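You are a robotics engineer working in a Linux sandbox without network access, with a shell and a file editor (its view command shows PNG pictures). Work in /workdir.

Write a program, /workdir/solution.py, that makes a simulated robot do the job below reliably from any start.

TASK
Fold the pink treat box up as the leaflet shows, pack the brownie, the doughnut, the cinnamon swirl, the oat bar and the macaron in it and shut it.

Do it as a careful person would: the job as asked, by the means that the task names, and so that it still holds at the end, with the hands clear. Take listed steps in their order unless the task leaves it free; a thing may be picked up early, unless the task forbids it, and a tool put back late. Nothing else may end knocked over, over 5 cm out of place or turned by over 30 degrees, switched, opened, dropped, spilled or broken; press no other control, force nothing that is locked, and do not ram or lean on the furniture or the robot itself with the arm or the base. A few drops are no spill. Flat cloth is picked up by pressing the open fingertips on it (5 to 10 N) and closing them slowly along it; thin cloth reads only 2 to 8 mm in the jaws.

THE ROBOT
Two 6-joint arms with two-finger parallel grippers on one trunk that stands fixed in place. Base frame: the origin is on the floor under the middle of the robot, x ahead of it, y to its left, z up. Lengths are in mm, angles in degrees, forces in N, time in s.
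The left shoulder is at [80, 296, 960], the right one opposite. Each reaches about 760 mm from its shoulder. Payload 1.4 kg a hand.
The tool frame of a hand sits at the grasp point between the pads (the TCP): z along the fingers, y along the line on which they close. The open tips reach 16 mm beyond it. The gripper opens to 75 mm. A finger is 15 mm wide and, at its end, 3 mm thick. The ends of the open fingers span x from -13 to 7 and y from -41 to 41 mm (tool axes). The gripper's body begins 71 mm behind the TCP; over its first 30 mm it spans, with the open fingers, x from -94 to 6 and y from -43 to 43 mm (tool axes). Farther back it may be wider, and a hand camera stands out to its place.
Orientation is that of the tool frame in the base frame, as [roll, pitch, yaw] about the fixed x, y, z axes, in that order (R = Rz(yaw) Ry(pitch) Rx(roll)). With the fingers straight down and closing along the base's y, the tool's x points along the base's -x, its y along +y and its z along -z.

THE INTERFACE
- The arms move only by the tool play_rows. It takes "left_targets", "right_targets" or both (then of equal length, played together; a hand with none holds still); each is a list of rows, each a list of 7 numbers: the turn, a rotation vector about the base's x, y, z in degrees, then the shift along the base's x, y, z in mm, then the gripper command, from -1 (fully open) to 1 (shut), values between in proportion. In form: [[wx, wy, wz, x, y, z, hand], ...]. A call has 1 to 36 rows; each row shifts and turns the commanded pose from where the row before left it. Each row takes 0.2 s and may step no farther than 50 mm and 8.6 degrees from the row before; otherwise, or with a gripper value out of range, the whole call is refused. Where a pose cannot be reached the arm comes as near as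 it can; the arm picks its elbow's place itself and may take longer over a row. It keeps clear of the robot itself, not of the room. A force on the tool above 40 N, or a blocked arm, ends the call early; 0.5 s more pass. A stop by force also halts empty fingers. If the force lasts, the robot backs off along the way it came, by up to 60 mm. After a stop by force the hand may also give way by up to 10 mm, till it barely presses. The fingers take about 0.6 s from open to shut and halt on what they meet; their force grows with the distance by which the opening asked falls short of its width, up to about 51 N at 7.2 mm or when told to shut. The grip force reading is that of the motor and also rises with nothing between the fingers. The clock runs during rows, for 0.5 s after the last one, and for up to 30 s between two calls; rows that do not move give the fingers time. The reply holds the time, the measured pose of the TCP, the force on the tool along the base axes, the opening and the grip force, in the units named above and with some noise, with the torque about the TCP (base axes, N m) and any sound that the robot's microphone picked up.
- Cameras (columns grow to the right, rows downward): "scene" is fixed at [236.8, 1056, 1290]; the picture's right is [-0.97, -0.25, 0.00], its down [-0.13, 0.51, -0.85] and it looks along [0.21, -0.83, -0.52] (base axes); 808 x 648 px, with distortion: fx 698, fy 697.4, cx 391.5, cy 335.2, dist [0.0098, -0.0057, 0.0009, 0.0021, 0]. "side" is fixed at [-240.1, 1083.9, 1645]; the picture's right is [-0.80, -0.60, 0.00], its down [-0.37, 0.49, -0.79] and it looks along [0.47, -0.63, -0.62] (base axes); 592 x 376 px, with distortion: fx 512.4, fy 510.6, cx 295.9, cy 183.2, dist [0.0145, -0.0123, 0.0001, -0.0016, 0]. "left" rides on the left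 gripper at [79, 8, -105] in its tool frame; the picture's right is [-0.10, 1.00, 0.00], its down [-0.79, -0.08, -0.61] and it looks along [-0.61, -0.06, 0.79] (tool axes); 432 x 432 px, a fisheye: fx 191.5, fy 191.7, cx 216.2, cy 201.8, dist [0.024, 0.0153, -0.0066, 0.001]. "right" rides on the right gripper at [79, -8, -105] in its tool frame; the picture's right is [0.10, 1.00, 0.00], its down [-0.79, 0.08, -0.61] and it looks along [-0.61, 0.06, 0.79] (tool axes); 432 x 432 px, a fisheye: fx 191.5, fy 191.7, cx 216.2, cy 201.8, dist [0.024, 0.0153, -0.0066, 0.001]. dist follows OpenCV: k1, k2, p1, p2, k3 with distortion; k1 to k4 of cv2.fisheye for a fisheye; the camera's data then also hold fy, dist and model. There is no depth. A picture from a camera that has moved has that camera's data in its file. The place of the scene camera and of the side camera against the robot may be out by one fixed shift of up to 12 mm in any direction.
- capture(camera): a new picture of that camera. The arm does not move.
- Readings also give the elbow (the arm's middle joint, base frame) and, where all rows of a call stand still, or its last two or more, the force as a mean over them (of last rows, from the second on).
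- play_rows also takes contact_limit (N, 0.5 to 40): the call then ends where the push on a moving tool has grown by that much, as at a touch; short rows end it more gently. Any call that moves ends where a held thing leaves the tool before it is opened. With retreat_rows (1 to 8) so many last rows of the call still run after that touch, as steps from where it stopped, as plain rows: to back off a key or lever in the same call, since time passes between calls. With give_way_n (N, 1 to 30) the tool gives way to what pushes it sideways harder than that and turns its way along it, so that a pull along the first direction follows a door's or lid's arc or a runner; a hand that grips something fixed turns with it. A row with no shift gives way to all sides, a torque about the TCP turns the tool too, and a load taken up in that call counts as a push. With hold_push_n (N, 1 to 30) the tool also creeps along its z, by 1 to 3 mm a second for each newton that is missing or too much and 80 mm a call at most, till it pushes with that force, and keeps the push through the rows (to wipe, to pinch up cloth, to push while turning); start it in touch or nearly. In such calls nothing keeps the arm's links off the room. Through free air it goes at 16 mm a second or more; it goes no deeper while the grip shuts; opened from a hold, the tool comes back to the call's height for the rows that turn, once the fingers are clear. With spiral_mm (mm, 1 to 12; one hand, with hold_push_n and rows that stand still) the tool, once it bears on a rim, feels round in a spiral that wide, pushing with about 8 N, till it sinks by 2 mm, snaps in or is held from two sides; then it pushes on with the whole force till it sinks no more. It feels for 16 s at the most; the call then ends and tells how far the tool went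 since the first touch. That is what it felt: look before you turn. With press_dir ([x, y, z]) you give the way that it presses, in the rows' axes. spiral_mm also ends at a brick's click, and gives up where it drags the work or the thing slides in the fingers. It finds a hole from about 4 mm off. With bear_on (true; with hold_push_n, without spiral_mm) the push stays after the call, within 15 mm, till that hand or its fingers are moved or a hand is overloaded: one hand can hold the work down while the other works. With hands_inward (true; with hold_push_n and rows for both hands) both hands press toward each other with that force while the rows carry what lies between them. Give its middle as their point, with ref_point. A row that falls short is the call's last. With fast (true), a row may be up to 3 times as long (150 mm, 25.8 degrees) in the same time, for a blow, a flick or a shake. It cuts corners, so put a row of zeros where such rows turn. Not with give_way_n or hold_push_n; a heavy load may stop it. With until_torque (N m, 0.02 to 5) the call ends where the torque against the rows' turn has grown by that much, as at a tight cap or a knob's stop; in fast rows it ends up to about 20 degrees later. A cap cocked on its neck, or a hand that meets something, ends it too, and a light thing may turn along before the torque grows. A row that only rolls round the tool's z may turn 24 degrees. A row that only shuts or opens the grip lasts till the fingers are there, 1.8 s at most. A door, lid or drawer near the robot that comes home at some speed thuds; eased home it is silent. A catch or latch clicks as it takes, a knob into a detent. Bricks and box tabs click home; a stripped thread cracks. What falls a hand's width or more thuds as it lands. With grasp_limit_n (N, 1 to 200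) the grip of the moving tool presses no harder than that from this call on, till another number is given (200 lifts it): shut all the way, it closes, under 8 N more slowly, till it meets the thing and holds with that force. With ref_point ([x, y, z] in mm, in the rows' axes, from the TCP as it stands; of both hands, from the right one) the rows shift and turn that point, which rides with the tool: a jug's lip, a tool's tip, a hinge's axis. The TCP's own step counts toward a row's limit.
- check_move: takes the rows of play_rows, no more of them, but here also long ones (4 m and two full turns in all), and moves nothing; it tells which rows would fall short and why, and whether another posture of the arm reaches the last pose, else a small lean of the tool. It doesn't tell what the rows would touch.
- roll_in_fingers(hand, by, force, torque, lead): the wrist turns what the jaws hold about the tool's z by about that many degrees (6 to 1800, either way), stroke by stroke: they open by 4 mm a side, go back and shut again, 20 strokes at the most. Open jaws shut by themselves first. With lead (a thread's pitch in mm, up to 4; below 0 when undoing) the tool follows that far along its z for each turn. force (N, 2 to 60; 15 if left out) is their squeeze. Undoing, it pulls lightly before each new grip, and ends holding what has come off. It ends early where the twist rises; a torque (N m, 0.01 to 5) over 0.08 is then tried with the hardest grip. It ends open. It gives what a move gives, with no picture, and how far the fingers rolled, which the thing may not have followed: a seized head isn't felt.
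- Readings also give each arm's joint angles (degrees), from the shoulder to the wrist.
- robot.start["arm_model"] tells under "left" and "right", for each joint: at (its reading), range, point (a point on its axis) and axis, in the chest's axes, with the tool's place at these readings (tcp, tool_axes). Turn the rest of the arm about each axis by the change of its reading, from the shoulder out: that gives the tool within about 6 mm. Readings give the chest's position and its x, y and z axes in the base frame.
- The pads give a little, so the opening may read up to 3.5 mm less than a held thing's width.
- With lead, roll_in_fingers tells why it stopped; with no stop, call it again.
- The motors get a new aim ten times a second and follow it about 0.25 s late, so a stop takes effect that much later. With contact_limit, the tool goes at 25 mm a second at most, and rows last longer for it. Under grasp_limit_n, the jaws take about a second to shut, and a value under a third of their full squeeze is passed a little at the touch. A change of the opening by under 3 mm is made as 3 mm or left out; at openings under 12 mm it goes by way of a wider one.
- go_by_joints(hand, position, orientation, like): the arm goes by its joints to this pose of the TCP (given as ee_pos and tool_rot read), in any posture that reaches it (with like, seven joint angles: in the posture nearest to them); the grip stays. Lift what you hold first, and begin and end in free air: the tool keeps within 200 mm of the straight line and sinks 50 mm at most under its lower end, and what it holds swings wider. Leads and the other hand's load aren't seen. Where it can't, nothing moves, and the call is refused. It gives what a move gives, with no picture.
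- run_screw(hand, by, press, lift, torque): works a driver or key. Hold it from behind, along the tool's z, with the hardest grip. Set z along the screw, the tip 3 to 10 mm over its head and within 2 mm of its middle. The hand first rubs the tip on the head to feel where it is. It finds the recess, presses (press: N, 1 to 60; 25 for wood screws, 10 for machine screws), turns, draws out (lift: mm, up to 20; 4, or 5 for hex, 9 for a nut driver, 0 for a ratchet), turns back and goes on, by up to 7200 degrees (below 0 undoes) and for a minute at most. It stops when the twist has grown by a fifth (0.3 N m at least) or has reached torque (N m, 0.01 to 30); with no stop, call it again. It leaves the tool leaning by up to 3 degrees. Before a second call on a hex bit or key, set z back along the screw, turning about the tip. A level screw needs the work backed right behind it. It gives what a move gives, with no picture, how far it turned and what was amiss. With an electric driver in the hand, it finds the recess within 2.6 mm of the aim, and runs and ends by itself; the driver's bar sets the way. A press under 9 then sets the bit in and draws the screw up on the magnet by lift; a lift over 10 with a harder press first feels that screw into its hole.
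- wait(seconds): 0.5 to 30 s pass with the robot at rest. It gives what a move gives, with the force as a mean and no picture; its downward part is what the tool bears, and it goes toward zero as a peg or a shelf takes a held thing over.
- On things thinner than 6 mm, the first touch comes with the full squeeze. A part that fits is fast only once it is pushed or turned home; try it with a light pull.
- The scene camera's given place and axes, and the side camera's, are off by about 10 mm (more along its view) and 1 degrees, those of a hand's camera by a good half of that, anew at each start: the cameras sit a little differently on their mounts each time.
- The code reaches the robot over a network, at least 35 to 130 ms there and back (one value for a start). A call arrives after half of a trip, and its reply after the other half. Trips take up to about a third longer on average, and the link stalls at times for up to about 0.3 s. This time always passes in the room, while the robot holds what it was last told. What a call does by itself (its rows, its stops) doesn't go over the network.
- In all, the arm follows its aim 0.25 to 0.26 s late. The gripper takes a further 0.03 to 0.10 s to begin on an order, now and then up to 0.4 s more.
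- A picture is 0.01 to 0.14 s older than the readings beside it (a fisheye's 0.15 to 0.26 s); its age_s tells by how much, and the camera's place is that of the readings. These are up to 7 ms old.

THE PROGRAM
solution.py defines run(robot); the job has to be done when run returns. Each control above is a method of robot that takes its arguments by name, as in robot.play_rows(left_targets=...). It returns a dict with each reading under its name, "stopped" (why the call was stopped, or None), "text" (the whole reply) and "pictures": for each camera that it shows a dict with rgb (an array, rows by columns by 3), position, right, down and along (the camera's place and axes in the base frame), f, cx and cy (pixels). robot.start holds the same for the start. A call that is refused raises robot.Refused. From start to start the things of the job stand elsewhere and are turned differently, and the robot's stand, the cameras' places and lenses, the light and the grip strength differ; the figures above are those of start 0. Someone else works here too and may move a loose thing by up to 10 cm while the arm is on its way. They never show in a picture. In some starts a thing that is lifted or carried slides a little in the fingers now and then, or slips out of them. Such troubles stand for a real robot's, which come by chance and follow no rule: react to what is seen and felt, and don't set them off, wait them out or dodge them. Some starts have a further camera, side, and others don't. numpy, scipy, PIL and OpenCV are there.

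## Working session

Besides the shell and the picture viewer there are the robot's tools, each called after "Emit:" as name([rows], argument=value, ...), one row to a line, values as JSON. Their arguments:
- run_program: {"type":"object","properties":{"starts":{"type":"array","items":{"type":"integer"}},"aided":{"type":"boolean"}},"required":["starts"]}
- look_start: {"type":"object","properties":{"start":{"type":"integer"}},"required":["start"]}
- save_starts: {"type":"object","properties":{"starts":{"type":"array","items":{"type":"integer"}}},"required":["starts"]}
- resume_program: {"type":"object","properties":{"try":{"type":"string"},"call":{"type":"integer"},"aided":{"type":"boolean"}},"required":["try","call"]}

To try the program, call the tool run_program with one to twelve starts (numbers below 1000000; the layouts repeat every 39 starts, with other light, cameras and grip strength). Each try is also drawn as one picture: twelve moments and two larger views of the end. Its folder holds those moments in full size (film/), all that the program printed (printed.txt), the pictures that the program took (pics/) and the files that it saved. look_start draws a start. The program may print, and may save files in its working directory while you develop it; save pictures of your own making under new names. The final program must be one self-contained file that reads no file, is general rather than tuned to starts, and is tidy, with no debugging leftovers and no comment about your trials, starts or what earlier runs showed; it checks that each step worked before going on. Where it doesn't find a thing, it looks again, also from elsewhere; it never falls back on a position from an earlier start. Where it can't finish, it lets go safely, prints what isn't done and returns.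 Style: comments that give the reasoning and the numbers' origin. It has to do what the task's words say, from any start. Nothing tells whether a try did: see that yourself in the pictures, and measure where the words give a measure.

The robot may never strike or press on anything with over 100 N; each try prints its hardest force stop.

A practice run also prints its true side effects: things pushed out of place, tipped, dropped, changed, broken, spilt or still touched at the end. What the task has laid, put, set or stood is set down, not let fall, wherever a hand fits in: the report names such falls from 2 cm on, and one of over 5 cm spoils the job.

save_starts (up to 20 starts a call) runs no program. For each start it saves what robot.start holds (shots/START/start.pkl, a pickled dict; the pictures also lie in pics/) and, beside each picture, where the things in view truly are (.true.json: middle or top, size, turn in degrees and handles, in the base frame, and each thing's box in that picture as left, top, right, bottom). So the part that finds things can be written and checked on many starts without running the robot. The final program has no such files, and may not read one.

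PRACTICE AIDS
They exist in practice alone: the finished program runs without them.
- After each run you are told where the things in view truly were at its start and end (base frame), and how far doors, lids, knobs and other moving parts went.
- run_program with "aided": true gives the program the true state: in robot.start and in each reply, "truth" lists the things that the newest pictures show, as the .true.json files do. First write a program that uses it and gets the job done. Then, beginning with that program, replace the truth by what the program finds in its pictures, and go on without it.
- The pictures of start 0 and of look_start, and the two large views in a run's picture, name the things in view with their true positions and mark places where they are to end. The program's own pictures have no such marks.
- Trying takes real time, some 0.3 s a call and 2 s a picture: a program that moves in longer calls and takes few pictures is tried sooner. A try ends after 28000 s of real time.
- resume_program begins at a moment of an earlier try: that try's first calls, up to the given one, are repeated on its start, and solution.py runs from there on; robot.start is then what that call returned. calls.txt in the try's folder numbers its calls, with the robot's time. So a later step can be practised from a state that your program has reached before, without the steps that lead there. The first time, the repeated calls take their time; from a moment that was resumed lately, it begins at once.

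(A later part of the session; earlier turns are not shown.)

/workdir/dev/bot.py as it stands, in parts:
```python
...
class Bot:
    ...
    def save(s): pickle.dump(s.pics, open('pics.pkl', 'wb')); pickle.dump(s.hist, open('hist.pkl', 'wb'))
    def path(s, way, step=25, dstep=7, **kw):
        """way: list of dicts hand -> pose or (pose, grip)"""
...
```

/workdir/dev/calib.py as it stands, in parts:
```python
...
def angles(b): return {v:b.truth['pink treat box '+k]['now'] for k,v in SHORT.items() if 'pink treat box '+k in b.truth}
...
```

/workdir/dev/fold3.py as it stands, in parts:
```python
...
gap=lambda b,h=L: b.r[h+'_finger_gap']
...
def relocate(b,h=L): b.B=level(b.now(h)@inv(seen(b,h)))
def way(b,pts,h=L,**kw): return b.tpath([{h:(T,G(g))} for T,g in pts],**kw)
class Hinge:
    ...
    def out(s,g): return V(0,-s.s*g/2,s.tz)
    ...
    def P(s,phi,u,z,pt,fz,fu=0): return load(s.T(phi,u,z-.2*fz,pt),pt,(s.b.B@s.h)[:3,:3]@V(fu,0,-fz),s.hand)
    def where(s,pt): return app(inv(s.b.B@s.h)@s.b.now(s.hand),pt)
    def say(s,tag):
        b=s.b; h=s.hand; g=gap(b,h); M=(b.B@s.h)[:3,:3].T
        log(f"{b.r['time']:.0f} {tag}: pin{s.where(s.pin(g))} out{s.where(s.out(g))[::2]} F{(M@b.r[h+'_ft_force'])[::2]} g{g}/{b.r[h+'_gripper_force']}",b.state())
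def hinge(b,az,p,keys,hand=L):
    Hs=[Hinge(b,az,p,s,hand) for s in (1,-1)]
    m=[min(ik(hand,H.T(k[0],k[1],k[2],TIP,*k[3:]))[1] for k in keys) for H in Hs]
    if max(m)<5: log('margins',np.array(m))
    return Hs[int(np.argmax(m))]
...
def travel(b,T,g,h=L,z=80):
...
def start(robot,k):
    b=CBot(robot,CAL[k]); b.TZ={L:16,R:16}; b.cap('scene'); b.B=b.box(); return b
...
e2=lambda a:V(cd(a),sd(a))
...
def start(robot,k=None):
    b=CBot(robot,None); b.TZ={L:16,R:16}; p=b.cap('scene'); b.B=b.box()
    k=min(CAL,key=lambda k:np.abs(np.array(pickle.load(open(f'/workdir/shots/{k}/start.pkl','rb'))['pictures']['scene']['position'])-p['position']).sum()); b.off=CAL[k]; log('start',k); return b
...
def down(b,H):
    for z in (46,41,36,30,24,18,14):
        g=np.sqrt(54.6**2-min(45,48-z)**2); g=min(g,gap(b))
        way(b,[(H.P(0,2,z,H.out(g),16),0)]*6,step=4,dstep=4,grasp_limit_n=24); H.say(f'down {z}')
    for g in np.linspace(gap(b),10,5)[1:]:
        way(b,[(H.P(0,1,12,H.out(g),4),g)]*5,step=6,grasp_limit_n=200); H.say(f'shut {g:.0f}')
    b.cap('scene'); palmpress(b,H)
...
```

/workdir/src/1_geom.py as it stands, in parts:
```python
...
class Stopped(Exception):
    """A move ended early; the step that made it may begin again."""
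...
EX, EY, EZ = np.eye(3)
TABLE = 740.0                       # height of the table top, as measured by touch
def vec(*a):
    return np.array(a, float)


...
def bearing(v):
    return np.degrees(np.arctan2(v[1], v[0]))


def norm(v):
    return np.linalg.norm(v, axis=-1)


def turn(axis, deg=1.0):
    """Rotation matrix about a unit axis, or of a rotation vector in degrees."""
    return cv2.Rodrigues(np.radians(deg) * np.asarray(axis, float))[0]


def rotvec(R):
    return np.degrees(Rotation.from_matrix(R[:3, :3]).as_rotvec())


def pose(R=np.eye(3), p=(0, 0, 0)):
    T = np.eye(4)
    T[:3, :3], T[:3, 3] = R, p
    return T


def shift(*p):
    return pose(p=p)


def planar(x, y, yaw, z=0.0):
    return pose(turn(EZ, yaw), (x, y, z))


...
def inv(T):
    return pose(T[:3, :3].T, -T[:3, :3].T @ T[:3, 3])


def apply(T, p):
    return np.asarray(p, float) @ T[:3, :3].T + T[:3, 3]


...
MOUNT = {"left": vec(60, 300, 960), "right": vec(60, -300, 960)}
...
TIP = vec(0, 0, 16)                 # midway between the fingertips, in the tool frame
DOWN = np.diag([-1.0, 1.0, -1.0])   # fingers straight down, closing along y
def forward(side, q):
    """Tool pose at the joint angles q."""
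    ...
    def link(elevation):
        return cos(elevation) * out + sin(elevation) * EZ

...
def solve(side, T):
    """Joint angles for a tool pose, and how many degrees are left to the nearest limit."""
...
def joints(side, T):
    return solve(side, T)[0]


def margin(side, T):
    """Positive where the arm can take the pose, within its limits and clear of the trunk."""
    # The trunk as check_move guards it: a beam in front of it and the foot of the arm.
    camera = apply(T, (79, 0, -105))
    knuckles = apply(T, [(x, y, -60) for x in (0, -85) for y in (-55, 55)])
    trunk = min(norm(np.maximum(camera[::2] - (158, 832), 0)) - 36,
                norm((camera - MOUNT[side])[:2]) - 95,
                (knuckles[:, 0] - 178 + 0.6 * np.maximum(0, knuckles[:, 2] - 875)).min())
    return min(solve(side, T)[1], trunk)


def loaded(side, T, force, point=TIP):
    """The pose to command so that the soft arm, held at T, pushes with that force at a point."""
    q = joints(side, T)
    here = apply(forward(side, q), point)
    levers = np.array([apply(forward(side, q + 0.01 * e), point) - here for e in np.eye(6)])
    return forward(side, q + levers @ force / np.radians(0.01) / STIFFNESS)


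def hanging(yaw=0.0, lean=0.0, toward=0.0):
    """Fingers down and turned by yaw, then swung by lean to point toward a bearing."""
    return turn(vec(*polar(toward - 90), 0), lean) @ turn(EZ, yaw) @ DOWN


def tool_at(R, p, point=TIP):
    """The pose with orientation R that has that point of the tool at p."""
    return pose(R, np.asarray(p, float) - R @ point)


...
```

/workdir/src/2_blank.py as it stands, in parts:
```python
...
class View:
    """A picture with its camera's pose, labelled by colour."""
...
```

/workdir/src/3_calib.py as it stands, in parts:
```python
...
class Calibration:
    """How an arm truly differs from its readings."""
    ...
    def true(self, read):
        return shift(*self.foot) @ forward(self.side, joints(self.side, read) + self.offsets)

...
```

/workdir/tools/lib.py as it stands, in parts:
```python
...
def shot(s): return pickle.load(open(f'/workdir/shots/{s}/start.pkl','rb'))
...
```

View /workdir/out/a.png

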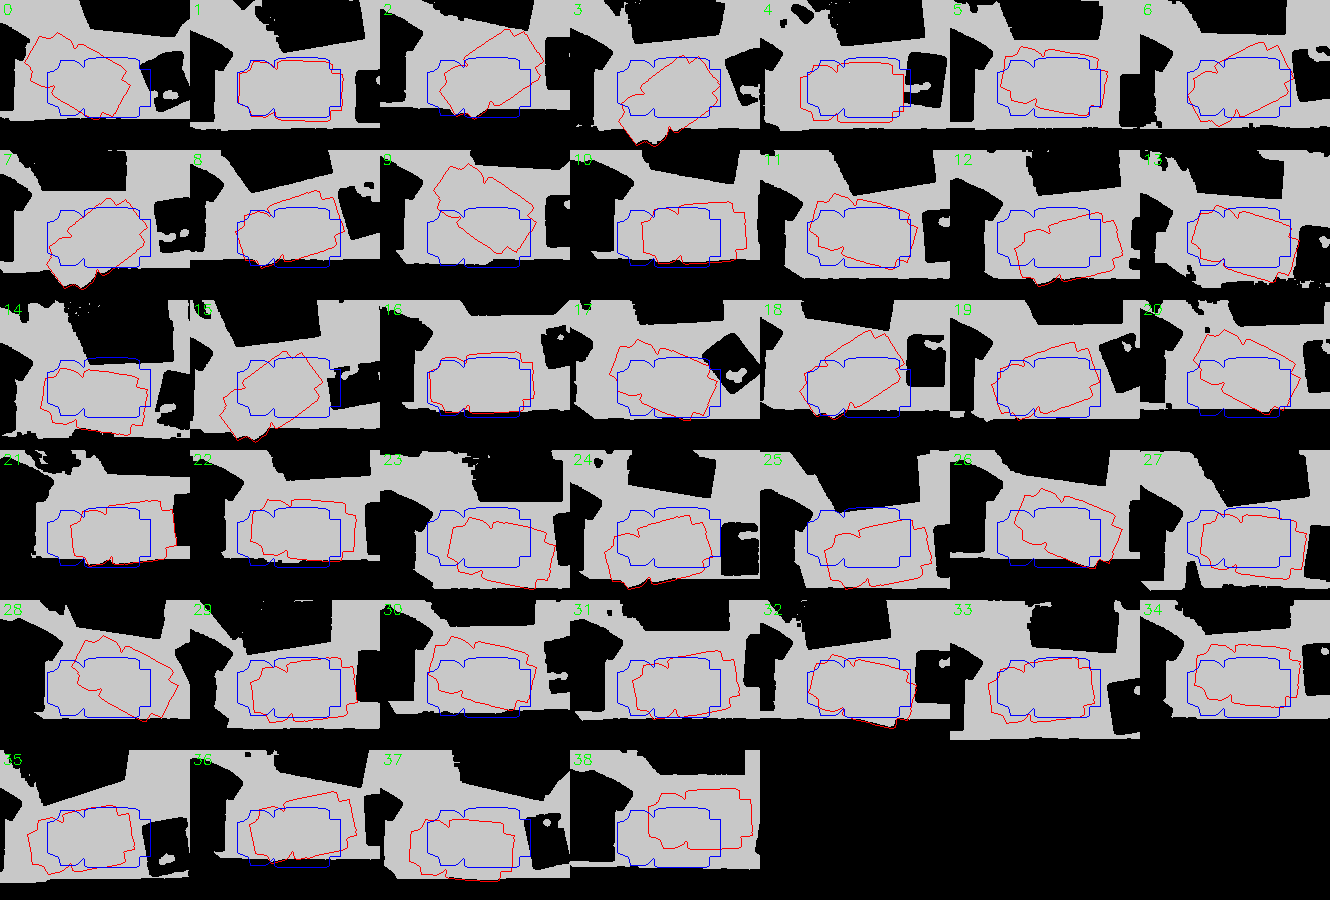

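```bash
cd /workdir && cat > solution.py <<'E'
import sys; sys.path.insert(0,'/workdir/dev')
from pack import *
def run(robot):
    b=start(robot); b.strict=1; relocate(b)
    H=hinge(b,-90,(-53,-79),[(0,0,100),(0,0,15,-25)]); log('== roll'); dz=0
    def T(fw,phi,up=0,f=0,fu=0):
        u,z=60*e2(fw)+(1.5,1.5+dz)
        return H.P(phi,u,z,V(0,-H.s*27.5,H.tz-8+up),f,fu)
    def trim(f):
        nonlocal dz; dz-=np.clip((f-b.r['left_ft_force'][2])/2.2,-4,4)
    A=angles(b); fw=A['FW']; ab=fw+A['WT']+A['IW']; ph=ab-180
    travel(b,T(fw,ph,up=30),75,L,110); relocate(b)
    way(b,[(T(fw,ph),75)]+[(T(fw,ph),0)]*5,step=10,grasp_limit_n=24); H.say('grip')
    for x in (((fw+63)/2,(ph-17)/2,0,0,-.5),(63,-17,0,0,-1),(72,-6,0,2,-1.5),(80,3,0,6,-2)):
        way(b,[(T(*x),0)],step=6,dstep=5); H.say(f'carry {x[0]:.0f}')
    for fw,ph,f,fu in ((82,4,12,-2.5),(85,2,16,-4),(88,-2,16,-5),(90,-7,16,-5.5),(90,-7,16,-5.5)):
        trim(f-4 if fw<86 else f); way(b,[(T(fw,ph,0,f,fu),0)]*3,step=6,dstep=4); H.say(f'bear {fw} {dz:.1f}')
    relocate(b); H.say('there')
    z=H.where(H.out(gap(b)))[2]
    while z>4:
        z=max(4,z-5); g=gap(b)
        way(b,[(H.P(0,1,z,H.out(g-2),14,-2.5),0)]*5,step=4,dstep=4,grasp_limit_n=22); H.say(f'down {z:.0f}')
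    for i in range(6):
        g=gap(b)
        if g<12: break
        way(b,[(H.P(0,1,5,H.out(g-4),10),10)]*6,step=6,grasp_limit_n=20+5*i); H.say(f'shut {g:.0f}')
    b.cap('scene'); b.save()
E
```

```text
(no output)
```

Emit:
resume_program(try="057_start33", call=124, aided=true)

```text
start 33: the program ran to its end; ended at 335 s after 30 calls; force stops 0; side effects: treat box front is still touched; treat box roll is still touched; treat box inner is still touched; picture: runs/087_start33/film.png
truly, at the start (base frame, mm): pink treat box middle [400.0, 278.0, 741.0], turned 7.0 degrees; brownie middle [222.0, -67.0, 766.0], turned -76.0 degrees; pink treat box inside top [400.0, 280.0, 743.0], turned 7.0 degrees; doughnut middle [305.0, -51.0, 763.0], turned -80.0 degrees; cinnamon swirl middle [389.0, -36.0, 763.0], turned -40.0 degrees; oat bar middle [263.0, -164.0, 763.0], turned 7.0 degrees; macaron middle [381.0, -142.0, 764.0], turned -80.0 degrees; pink treat box left front ear middle [292.0, 158.0, 741.0], turned to -0.0 degrees (shut 90.0, open 0.0); pink treat box wall top middle [418.0, 143.0, 741.0], turned to -0.0 degrees (shut 90.0, open 0.0); pink treat box front wall middle [414.0, 173.0, 741.0], turned to -0.0 degrees (shut 90.0, open 0.0); pink treat box inner wall middle [421.0, 114.0, 741.0], turned to -0.0 degrees (shut 90.0, open 0.0); pink treat box left side middle [278.0, 262.0, 741.0], turned to 0.0 degrees (shut 90.0, open 0.0); serving board middle [313.0, -106.0, 746.0], turned -80.0 degrees; pink treat box right front ear middle [536.0, 189.0, 741.0], turned to -0.0 degrees (shut 90.0, open 0.0); pink treat box left back ear middle [265.0, 366.0, 741.0], turned to 0.0 degrees (shut 90.0, open 0.0); pink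 treat box back wall middle [387.0, 383.0, 741.0], turned to -0.0 degrees (shut 90.0, open 0.0)
truly, at the end (base frame, mm): pink treat box middle [395.0, 303.0, 741.0], turned -1.0 degrees; brownie middle [222.0, -67.0, 766.0], turned -76.0 degrees; pink treat box inside top [395.0, 304.0, 743.0], turned -1.0 degrees; doughnut middle [305.0, -51.0, 763.0], turned -80.0 degrees; cinnamon swirl middle [389.0, -36.0, 763.0], turned -40.0 degrees; oat bar middle [263.0, -164.0, 763.0], turned 7.0 degrees; macaron middle [381.0, -142.0, 764.0], turned -80.0 degrees; pink treat box left front ear middle [325.0, 241.0, 767.0], turned to 114.9 degrees (shut 90.0, open 0.0); pink treat box front wall middle [393.0, 221.0, 768.0], turned to 85.5 degrees (shut 90.0, open 0.0); pink treat box inner wall middle [394.0, 243.0, 793.0], turned to 114.1 degrees (shut 90.0, open 0.0); pink treat box wall top middle [393.0, 219.0, 798.0], turned to -2.1 degrees (shut 90.0, open 0.0); pink treat box left side middle [299.0, 305.0, 768.0], turned to 92.0 degrees (shut 90.0, open 0.0); pink treat box right front ear middle [463.0, 237.0, 767.0], turned to 113.7 degrees (shut 90.0, open 0.0); pink treat box left back ear middle [330.0, 383.0, 767.0], turned to 84.2 degrees (shut 90.0, open 0.0); pink treat box right side middle [491.0, 301.0, 768.0], turned to 91.7 degrees (shut 90.0, open 0.0); pink treat box back wall middle [397.0, 408.0, 741.0], turned to -0.0 degrees (shut 90.0, open 0.0)
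truly, parts that move: pink treat box left front ear turns from 90 (shut) to 0 (open) degrees: -0 at the start, -0 to 127.2 on the way, 114.9 at the end; pink treat box wall top turns from 90 (shut) to 0 (open) degrees: -0 at the start, -3 to 2.2 on the way, -2.1 at the end; pink treat box front wall turns from 90 (shut) to 0 (open) degrees: -0 at the start, -0 to 90.6 on the way, 85.5 at the end; pink treat box inner wall turns from 90 (shut) to 0 (open) degrees: -0 at the start, -0 to 114.1 on the way, 114.1 at the end; pink treat box left side turns from 90 (shut) to 0 (open) degrees: 0 at the start, 0 to 92 on the way, 92 at the end; pink treat box right front ear turns from 90 (shut) to 0 (open) degrees: -0 at the start, -0 to 123.2 on the way, 113.7 at the end; pink treat box left back ear turns from 90 (shut) to 0 (open) degrees: 0 at the start, 0 to 84.2 on the way, 84.2 at the end; pink treat box back wall turns from 90 (shut) to 0 (open) degrees: -0 at the start, -0 to 0.2 on the way, -0 at the end
```

```bash
cd /workdir && cat $(ls -d runs/* | tail -1)/log.txt | sed -E "s/ (LBE|RBE)=[0-9]+//g" | cut -c1-190
```

```text
start 33
== roll
296 grip: pin[-2.2  0.7 83.2] out[36.  42.5] F[0.4 0.6] g54.8/21.4 box 393,282,743,0,t1 FW=45 WT=-1 IW=89 LFE=89 RFE=89 LS=79 RS=80
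298 carry 56: pin[-18.1   0.6  75.7] out[28.5 45.4] F[ 2.1 -0.7] g54.6/20.1 box 393,285,742,0,t1 FW=52 IW=95 LFE=89 RFE=89 LS=79 RS=80
299 carry 63: pin[-29.9   0.3  66.1] out[22.8 48.3] F[1.3 0.4] g54.6/19.3 box 393,286,742,0,t1 FW=59 WT=2 IW=100 LFE=89 RFE=89 LS=79 RS=80
300 carry 72: pin[-42.    0.4  57.7] out[13.  49.8] F[ 1.5 -0.3] g54.6/20.7 box 392,292,742,-1,t0 FW=66 WT=2 IW=104 LFE=98 RFE=96 LS=79 RS=80
301 carry 80: pin[-50.8   0.8  51.4] out[ 4.8 51.6] F[1.1 6.8] g54.6/19.5 box 392,292,741,-1,t0 FW=75 WT=2 IW=104 LFE=111 RFE=108 LS=82 RS=82
303 bear 82 -0.5: pin[-53.6   0.8  49.6] out[ 2.  50.7] F[ 2.1 13.5] g54.6/20.3 box 392,292,741,-1,t0 FW=77 WT=2 IW=104 LFE=114 RFE=111 LS=83 RS=83
304 bear 85 0.1: pin[-54.8   0.8  49.3] out[ 0.8 49.3] F[ 2.9 10.5] g54.6/19.8 box 392,292,741,-1,t0 FW=78 WT=2 IW=104 LFE=115 RFE=112 LS=83 RS=83
306 bear 88 -2.4: pin[-64.9   2.9  50. ] out[-10.   44.4] F[2.2 3.6] g54.2/21.4 box 394,301,741,-1,t0 FW=78 WT=2 IW=103 LFE=111 RFE=108 LS=83 RS=83
307 bear 90 -6.4: pin[-62.6   2.8  52.1] out[-8.3 43. ] F[1.4 8.4] g54.0/20.7 box 395,302,741,-1,t0 FW=74 WT=2 IW=104 LFE=104 RFE=100 LS=82 RS=82
308 bear 90 -9.8: pin[-63.2   2.4  51.4] out[-9. 42.] F[ 2.7 15. ] g54.0/20.0 box 395,302,741,-1,t0 FW=74 WT=2 IW=104 LFE=104 RFE=101 LS=82 RS=82
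308 there: pin[-39.8  -1.7  51.4] out[14.4 42. ] F[ 2.7 15. ] g54.0/20.0 box 395,302,741,-1,t0 FW=74 WT=2 IW=104 LFE=104 RFE=101 LS=82 RS=82
311 down 37: pin[-53.2  -1.5  37.4] out[ 0.7 36.7] F[ 3.2 15.3] g52.9/19.8 box 395,302,741,-1,t0 FW=90 WT=-3 IW=108 LFE=127 RFE=123 LS=91 RS=90
313 down 32: pin[-53.   -1.7  34. ] out[ 0.7 33.3] F[ 2.1 18.7] g52.7/20.1 box 395,302,741,-1,t0 FW=91 WT=-3 IW=109 LFE=127 RFE=123 LS=92 RS=91
315 down 27: pin[-51.3  -1.5  27. ] out[ 1.8 26.5] F[ 3.6 15.6] g52.1/19.9 box 395,302,741,-1,t0 FW=89 WT=-3 IW=110 LFE=125 RFE=121 LS=92 RS=91
318 down 22: pin[-50.2  -1.2  21.6] out[ 2.  21.5] F[ 4.4 15. ] g51.2/21.6 box 395,302,741,-1,t0 FW=88 WT=-3 IW=112 LFE=122 RFE=118 LS=92 RS=91
319 down 17: pin[-49.2  -1.9  17.3] out[ 2.4 17.2] F[ 4.1 14.7] g50.6/18.5 box 395,302,741,-1,t0 FW=87 WT=-2 IW=112 LFE=121 RFE=117 LS=92 RS=91
321 down 12: pin[-48.2  -1.4  11.5] out[ 2.6 11.3] F[ 3.  14.2] g49.8/19.4 box 395,302,741,-1,t0 FW=86 WT=-0 IW=111 LFE=120 RFE=116 LS=92 RS=91
323 down 7: pin[-47.7  -1.6   6.6] out[2.2 6.1] F[ 3.4 15.9] g48.9/21.0 box 395,303,741,-1,t0 FW=86 IW=111 LFE=118 RFE=116 LS=92 RS=91
324 down 4: pin[-47.9  -1.5   4.2] out[1.8 3.6] F[ 3.8 16.3] g48.7/19.4 box 395,303,741,-1,t0 FW=86 IW=111 LFE=118 RFE=116 LS=92 RS=91
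326 shut 49: pin[-46.2  -1.2   4.4] out[3.3 4. ] F[1.6 8.1] g48.5/18.0 box 395,303,741,-1,t0 FW=86 IW=112 LFE=117 RFE=115 LS=92 RS=91
328 shut 48: pin[-46.2  -1.1   4.3] out[3.3 3.9] F[1.5 6.8] g48.5/22.6 box 395,303,741,-1,t0 FW=86 WT=-0 IW=112 LFE=117 RFE=115 LS=92 RS=91
330 shut 48: pin[-46.1  -1.    4.1] out[3.2 3.7] F[0.8 6.3] g48.3/28.1 box 395,303,741,-1,t0 FW=86 WT=-1 IW=113 LFE=116 RFE=114 LS=92 RS=92
332 shut 48: pin[-45.8  -1.1   4.1] out[3.5 3.6] F[1.4 7.9] g48.3/33.2 box 395,303,741,-1,t0 FW=85 WT=-2 IW=114 LFE=116 RFE=114 LS=92 RS=92
334 shut 48: pin[-45.8  -1.1   4.1] out[3.5 3.6] F[0.8 6.9] g48.3/33.7 box 395,303,741,-1,t0 FW=85 WT=-2 IW=114 LFE=115 RFE=114 LS=92 RS=92
335 shut 48: pin[-45.9  -0.9   3.9] out[3.2 3.5] F[1.7 8.3] g48.1/44.7 box 395,303,741,-1,t0 FW=86 WT=-2 IW=114 LFE=115 RFE=114 LS=92 RS=92
```

```bash
cd /workdir
cat > src/4_arm.py <<'E'
# ------------------------------------------------------------------------- moving the arms

OPEN = 75.0                         # widest opening of the jaws


class Link:
    """The robot, with its newest readings and the sounds heard so far."""

    def __init__(self, robot):
        self.robot, self.readings, self.sounds = robot, robot.start, ""

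    def call(self, control, **arguments):
        try:
            reply = getattr(self.robot, control)(**arguments)
        except self.robot.Refused as refusal:
            raise Stopped(str(refusal)) from refusal
        if "left_ee_pos" in reply:
            self.readings = reply
        self.sounds += str(reply.get("heard", ""))
        return reply

    def capture(self, camera):
        return View(self.call("capture", camera=camera)["pictures"][camera])

    def wait(self, seconds):
        self.call("wait", seconds=seconds)


class Arm:
    """One arm, moved in true poses by way of its calibration."""

    def __init__(self, link, side):
        self.link, self.side, self.calibration = link, side, Calibration(side)
        self.command, self.opening = self.read, self.gap

    def reading(self, name):
        return self.link.readings[f"{self.side}_{name}"]

    @property
    def read(self):
        R = Rotation.from_euler("xyz", self.reading("tool_rot"), degrees=True).as_matrix()
        return pose(R, self.reading("ee_pos"))

    @property
    def now(self):
        return self.calibration.true(self.read)

    @property
    def gap(self):
        return self.reading("finger_gap")

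    @property
    def pressing(self):
        """How hard the hand presses down."""
        return self.reading("ft_force")[2]

    def view(self):
        view = self.link.capture(self.side)
        view.pose = self.calibration.camera(self.read, view.pose)
        return view

    def follow(self, way, pace=25.0, twirl=7.0, squeeze=None):
        """Go through (pose, opening) pairs, by at most pace mm and twirl degrees a row."""
        rows = []
        for target, self.opening in way:
            target = self.calibration.read(target)

            def remaining():
                return np.r_[rotvec(target @ inv(self.command)), (target - self.command)[:3, 3]]

            count = max(1, norm(remaining()[:3]) / twirl, norm(remaining()[3:]) / pace)
            for left in range(int(np.ceil(count)), 0, -1):
                row = np.round(remaining() / left, 1)       # as the robot rounds them
                self.command = pose(turn(row[:3]) @ self.command[:3, :3],
                                    self.command[:3, 3] + row[3:])
                rows.append(np.r_[row, np.clip(1 - 2 * self.opening / OPEN, -1, 1)].tolist())
        limit = {"grasp_limit_n": squeeze} if squeeze else {}
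        for i in range(0, len(rows), 36):
            reply = self.link.call("play_rows", **{self.side + "_targets": rows[i:i + 36]}, **limit)
            why = reply["stopped"] or next((reply[k] for k in reply if "out of reach" in k), None)
            if why:
                self.command = self.read
                raise Stopped(f"{self.side} arm: {why}")

    def move(self, target, opening=None, rows=1, **options):
        """Go to a pose, and stay there for the rest of the rows."""
        self.follow([(target, self.opening if opening is None else opening)] * rows, **options)

    def above(self, T, height):
        """The pose with the tips over T's at that height, as upright as the reach allows."""
        tips = np.maximum(apply(T, TIP), (-np.inf, -np.inf, TABLE + height))
        upright = Rotation.align_vectors([-EZ], [T[:3, 2]])[0].as_matrix() @ T[:3, :3]
        outward = bearing(tips - MOUNT[self.side])
        options = [tool_at(hanging(yaw, lean, outward) @ DOWN @ upright, tips)
                   for lean in range(0, 61, 5) for yaw in (0, -8, 8, -16, 16, -30, 30)]
        return max(options, key=lambda option: min(9, margin(self.side, option)))

    def travel(self, target, opening, height=80):
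        """Up to a height over the table, across and down to the target."""
        stations = [self.now, self.above(self.now, height), self.above(target, height), target]
        way = []
        for leg, (a, b) in enumerate(zip(stations, stations[1:])):
            # Turning joint by joint never crosses a limit; the tips are kept on their line.
            qa, qb = joints(self.side, a), joints(self.side, b)
            for k in np.linspace(0, 1, int(np.abs(qb - qa).max() / 7.5) + 2)[1:]:
                T = forward(self.side, qa + k * (qb - qa))
                off = apply((1 - k) * a + k * b - T, TIP)
                T = shift(*(np.maximum(off, 0) * EZ if leg == 1 else off)) @ T
                T = shift(np.clip(6 - trunk_clearance(self.side, T), 0, 40) * (k < 1), 0, 0) @ T
                way.append((T, opening if leg else self.opening))
        self.follow(way, pace=45, twirl=8.3, squeeze=200)

    def park(self):
        """Out of the way of the other arm and of the cameras."""
        rest = vec(320, 440, 950) if self.side == "left" else vec(300, -400, 930)
        if norm(apply(self.now, TIP) - rest) > 30:
            self.travel(tool_at(hanging(), rest), OPEN, 150)

    def anchor(self):
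        """Make the commanded pose known exactly: rows only ever add to it."""
        self.link.call("go_by_joints", hand=self.side, position=(p := self.reading("ee_pos")),
                       orientation=(r := self.reading("tool_rot")),
                       like=self.reading("joint angles"))
        self.command = pose(Rotation.from_euler("xyz", r, degrees=True).as_matrix(), p)

    def withdraw(self):
        """Let go and back out along the fingers, from wherever a move has ended."""
        for _ in range(3):
            try:
                if apply(self.now, TIP)[2] < TABLE + 150:
                    self.move(self.now @ shift(0, 0, -3), self.gap + 14, rows=3, squeeze=200)
                    self.move(shift(0, 0, 15) @ self.now @ shift(0, 0, -45), pace=12)
                self.move(self.above(self.now, 130))
                return self.anchor()
            except Stopped:
                continue


E
python3 - <<'E'
s=open('/workdir/src/1_geom.py').read()
a=s.index("def margin(side, T):"); b=s.index("def loaded(")
s=s[:a]+'''def trunk_clearance(side, T):
    """How far the hand is from where check_move stops it: the trunk's beam and the arm's foot."""
    camera = apply(T, (79, 0, -105))
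    knuckles = apply(T, [(x, y, -60) for x in (0, -85) for y in (-55, 55)])
    return min(norm(np.maximum(camera[::2] - (158, 832), 0)) - 36,
               norm((camera - MOUNT[side])[:2]) - 95,
               (knuckles[:, 0] - 178 + 0.6 * np.maximum(0, knuckles[:, 2] - 875)).min())


def margin(side, T):
    """Positive where the arm can take the pose."""
    return min(solve(side, T)[1], trunk_clearance(side, T))


'''+s[b:]
open('/workdir/src/1_geom.py','w').write(s)
E
python3 - <<'E'
exec(open('/workdir/tools/lib.py').read())
print([k for k in shot(0)])
def HT(B,az,p,s,phi,u,z,pt=TIP): return B@planar(*p,az)@tool_at(turn(EY,-phi)@hanging(90*s),(u,0,z),pt)
for nm,az,p,keys in (('LS',180,(-96.5,0),[(-6,25,25),(46,15,22),(46,-22,25),(0,0,45)]),('RS',0,(96.5,0),[(-6,25,25),(46,15,22),(46,-22,25),(0,0,45)]),('LW',180,(-92,215),[(-6,20,25),(46,12,18),(35,-15,25),(25,-30,8)]),('RW',0,(92,215),[(-6,20,25),(46,12,18),(35,-15,25),(25,-30,8)]),('FL',90,(0,280),[(-6,20,25),(46,12,18),(20,-15,25)])):
  for y in (170,300):
    print(nm,y,[(x,int(max(min(margin('left',HT(planar(x,y,0,740),az,p,s,*k)) for k in keys) for s in (1,-1)))) for x in range(340,461,20)])
E
cat runs/065_start33/log.txt | sed -E "s/ (LBE|RBE|LFE|RFE|FW|WT|IW|LS|RS)=[0-9]+//g" | cut -c1-130 | head -34
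```

```text
['stopped', 'text', 'time', 'left_ee_pos', 'left_tool_rot', 'left_ft_force', 'left_ft_torque', 'left_finger_gap', 'left_gripper_force', 'left_joint angles', 'left_elbow', 'right_ee_pos', 'right_tool_rot', 'right_ft_force', 'right_ft_torque', 'right_finger_gap', 'right_gripper_force', 'right_joint angles', 'right_elbow', 'chest position', 'chest axes', 'pictures', 'arm_model']
LS 170 [(340, -22), (360, -2), (380, 2), (400, 1), (420, -3), (440, -9), (460, -16)]
LS 300 [(340, -22), (360, -2), (380, 6), (400, 2), (420, -2), (440, -7), (460, -14)]
RS 170 [(340, 29), (360, 25), (380, 16), (400, 16), (420, 8), (440, -1), (460, -11)]
RS 300 [(340, 16), (360, 20), (380, 25), (400, 21), (420, 11), (440, 1), (460, -8)]
LW 170 [(340, -12), (360, 7), (380, 12), (400, 9), (420, 5), (440, 0), (460, -4)]
LW 300 [(340, -12), (360, 6), (380, 1), (400, -3), (420, -8), (440, -6), (460, -11)]
RW 170 [(340, 30), (360, 30), (380, 26), (400, 21), (420, 16), (440, 6), (460, -3)]
RW 300 [(340, 20), (360, 11), (380, 2), (400, 2), (420, 2), (440, -6), (460, -16)]
FL 170 [(340, 42), (360, 42), (380, 40), (400, 38), (420, 34), (440, 31), (460, 23)]
FL 300 [(340, 31), (360, 28), (380, 21), (400, 14), (420, 6), (440, -1), (460, -9)]
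start 33
387 slid: pin[-5.8  0.5 31.8] out[ 4.  31.8] F[-1.2 -0.6] g8.8/37.7 box 414,192,742,-1,t0
== RW
399 bite: pin[-11.5   0.7   0.2] out[39.8 -2.5] F[-0.3 16. ] g50.4/9.9 box 412,192,742,-1,t0 RW=1
401 top: pin[-11.7   0.2  -0.8] out[19.  16.8] F[ 2.6 13.7] g34.4/0.0 box 412,192,742,0,t0 RW=10
403 let go: pin[-15.    0.5  15.1] out[32.1 44.7] F[ 0.9 -1. ] g54.6/0.1 box 411,191,742,0,t0 RW=10
412 bite: pin[-8.7  0.5  0. ] out[40.  -2.3] F[ 2.9 19.5] g47.7/16.5 box 410,191,742,0,t0 RW=11
416 top: pin[-5.5  0.1  4.2] out[20.2 29.9] F[ 0.  13.9] g35.3/16.6 box 408,191,742,0,t0 RW=61
418 let go: pin[-9.3 -0.3 16.7] out[29.6 57.2] F[ 0.7 -2. ] g55.2/0.1 box 406,191,742,0,t0 RW=28
424 nip: pin[ 8.   1.5 12.6] out[30.2 12.7] F[ 1.4 12.7] g21.2/21.7 box 405,191,742,0,t0 RW=43
428 up: pin[-3.9  1.5 26.6] out[-0.4 26.6] F[0.6 3.6] g2.5/21.9 box 405,191,742,0,t0 RW=88
430 over: pin[-16.8   1.2  21.5] out[-13.9  23.5] F[1.8 1.7] g2.5/21.4 box 404,191,742,0,t0 RW=124
436 free: pin[-21.2   0.8  58.6] out[19.8 56.4] F[-0.1 -1.5] g40.1/0.2 box 404,193,742,-1,t0 FL=1 RW=69
440 pin: pin[-42.   -2.2   0.6] out[34.   3.1] F[-0.6 16.1] g75.0/0.1 box 404,193,742,-1,t0 FL=1 RW=69
442 push 88: pin[-42.6  -1.3   0.3] out[ 2.5 12. ] F[-0.3 15.7] g45.6/0.1 box 404,193,742,-1,t0 FL=1 RW=94
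443 push 112: pin[-44.8  -1.2  -1.2] out[-9.6 17.7] F[ 0.1 19.6] g38.9/0.1 box 404,193,742,-1,t0 FL=1 RW=112
445 push 135: pin[-41.8  -2.3  -1.4] out[-21.1  10.1] F[ 1.  14.8] g22.7/0.1 box 404,193,742,-1,t0 FL=1 RW=141
447 push 158: pin[-40.7  -3.3  -0.7] out[-25.7   5.3] F[-5. 23.] g15.1/17.6 box 404,193,742,-1,t0 FL=1 RW=149
459 rest: pin[-41.3  -0.5  59.2] out[34.2 59.1] F[ 2.3 -0.8] g74.5/0.0 box 404,193,742,-1,t0 FL=1 RW=87
== LW
margins [-2.9 -7.4]
467 bite: pin[-13.3   0.7   0.8] out[34.9 -1.1] F[ 4.7 23.4] g47.2/10.8 box 410,190,742,-3,t0 FL=1 LW=1 RW=87
470 top: pin[-10.1   0.8   1.7] out[18.4 18.5] F[ 0.2 14.2] g32.1/0.1 box 411,190,742,-3,t0 FL=1 LW=8 RW=87
472 let go: pin[-15.   -0.6  14.6] out[29.9 42.5] F[-0.4 -1.2] g51.9/0.0 box 412,190,742,-3,t0 FL=1 LW=8 RW=87
480 bite: pin[-13.4   1.4   0.1] out[33.2 -1.6] F[ 4.3 25.1] g45.6/17.1 box 418,186,742,-6,t0 FL=1 LW=9 RW=87
484 top: pin[-10.8   1.9   5.8] out[16.2 33.1] F[-2.1 13. ] g37.4/16.6 box 418,186,742,-6,t0 FL=1 LW=60 RW=87
UNREACH left [ 8.4 58.5 78.6 88.3  8.6 98.4] -0.28396354004772206
486 let go: pin[-16.   -0.5  16.7] out[25.  59.1] F[ 0.4 -0.8] g58.0/0.0 box 418,186,742,-7,t0 FL=1 LW=28 RW=87
494 nip: pin[ 7.3 -1.4  9. ] out[33.9  9.1] F[ 2.1 14.5] g25.6/21.6 box 420,185,742,-7,t0 FL=1 LW=32 RW=87
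498 up: pin[-2.4 -0.3 29.3] out[ 3.  29.3] F[ 1.  10.8] g4.4/13.8 box 420,185,742,-7,t0 FL=1 LW=82 RW=87
501 over: pin[-15.2  -1.5  25.6] out[-12.3  27.6] F[0.2 6. ] g2.5/22.6 box 415,187,742,-7,t0 FL=1 LW=124 RW=87
507 free: pin[-18.5  -0.8  60. ] out[22.4 58. ] F[-0.1 -1.6] g39.9/0.0 box 410,186,742,-7,t0 FL=1 LW=69 RW=87
510 pin: pin[-38.6   2.9   0.1] out[37.1  3.5] F[ 2.4 21.2] g74.8/0.0 box 410,186,742,-7,t0 FL=1 LW=69 RW=87
512 push 88: pin[-39.3   1.9   0.7] out[ 4.5 12.8] F[ 1.  17.4] g44.5/0.1 box 410,186,742,-7,t0 FL=1 LW=99 RW=87
```

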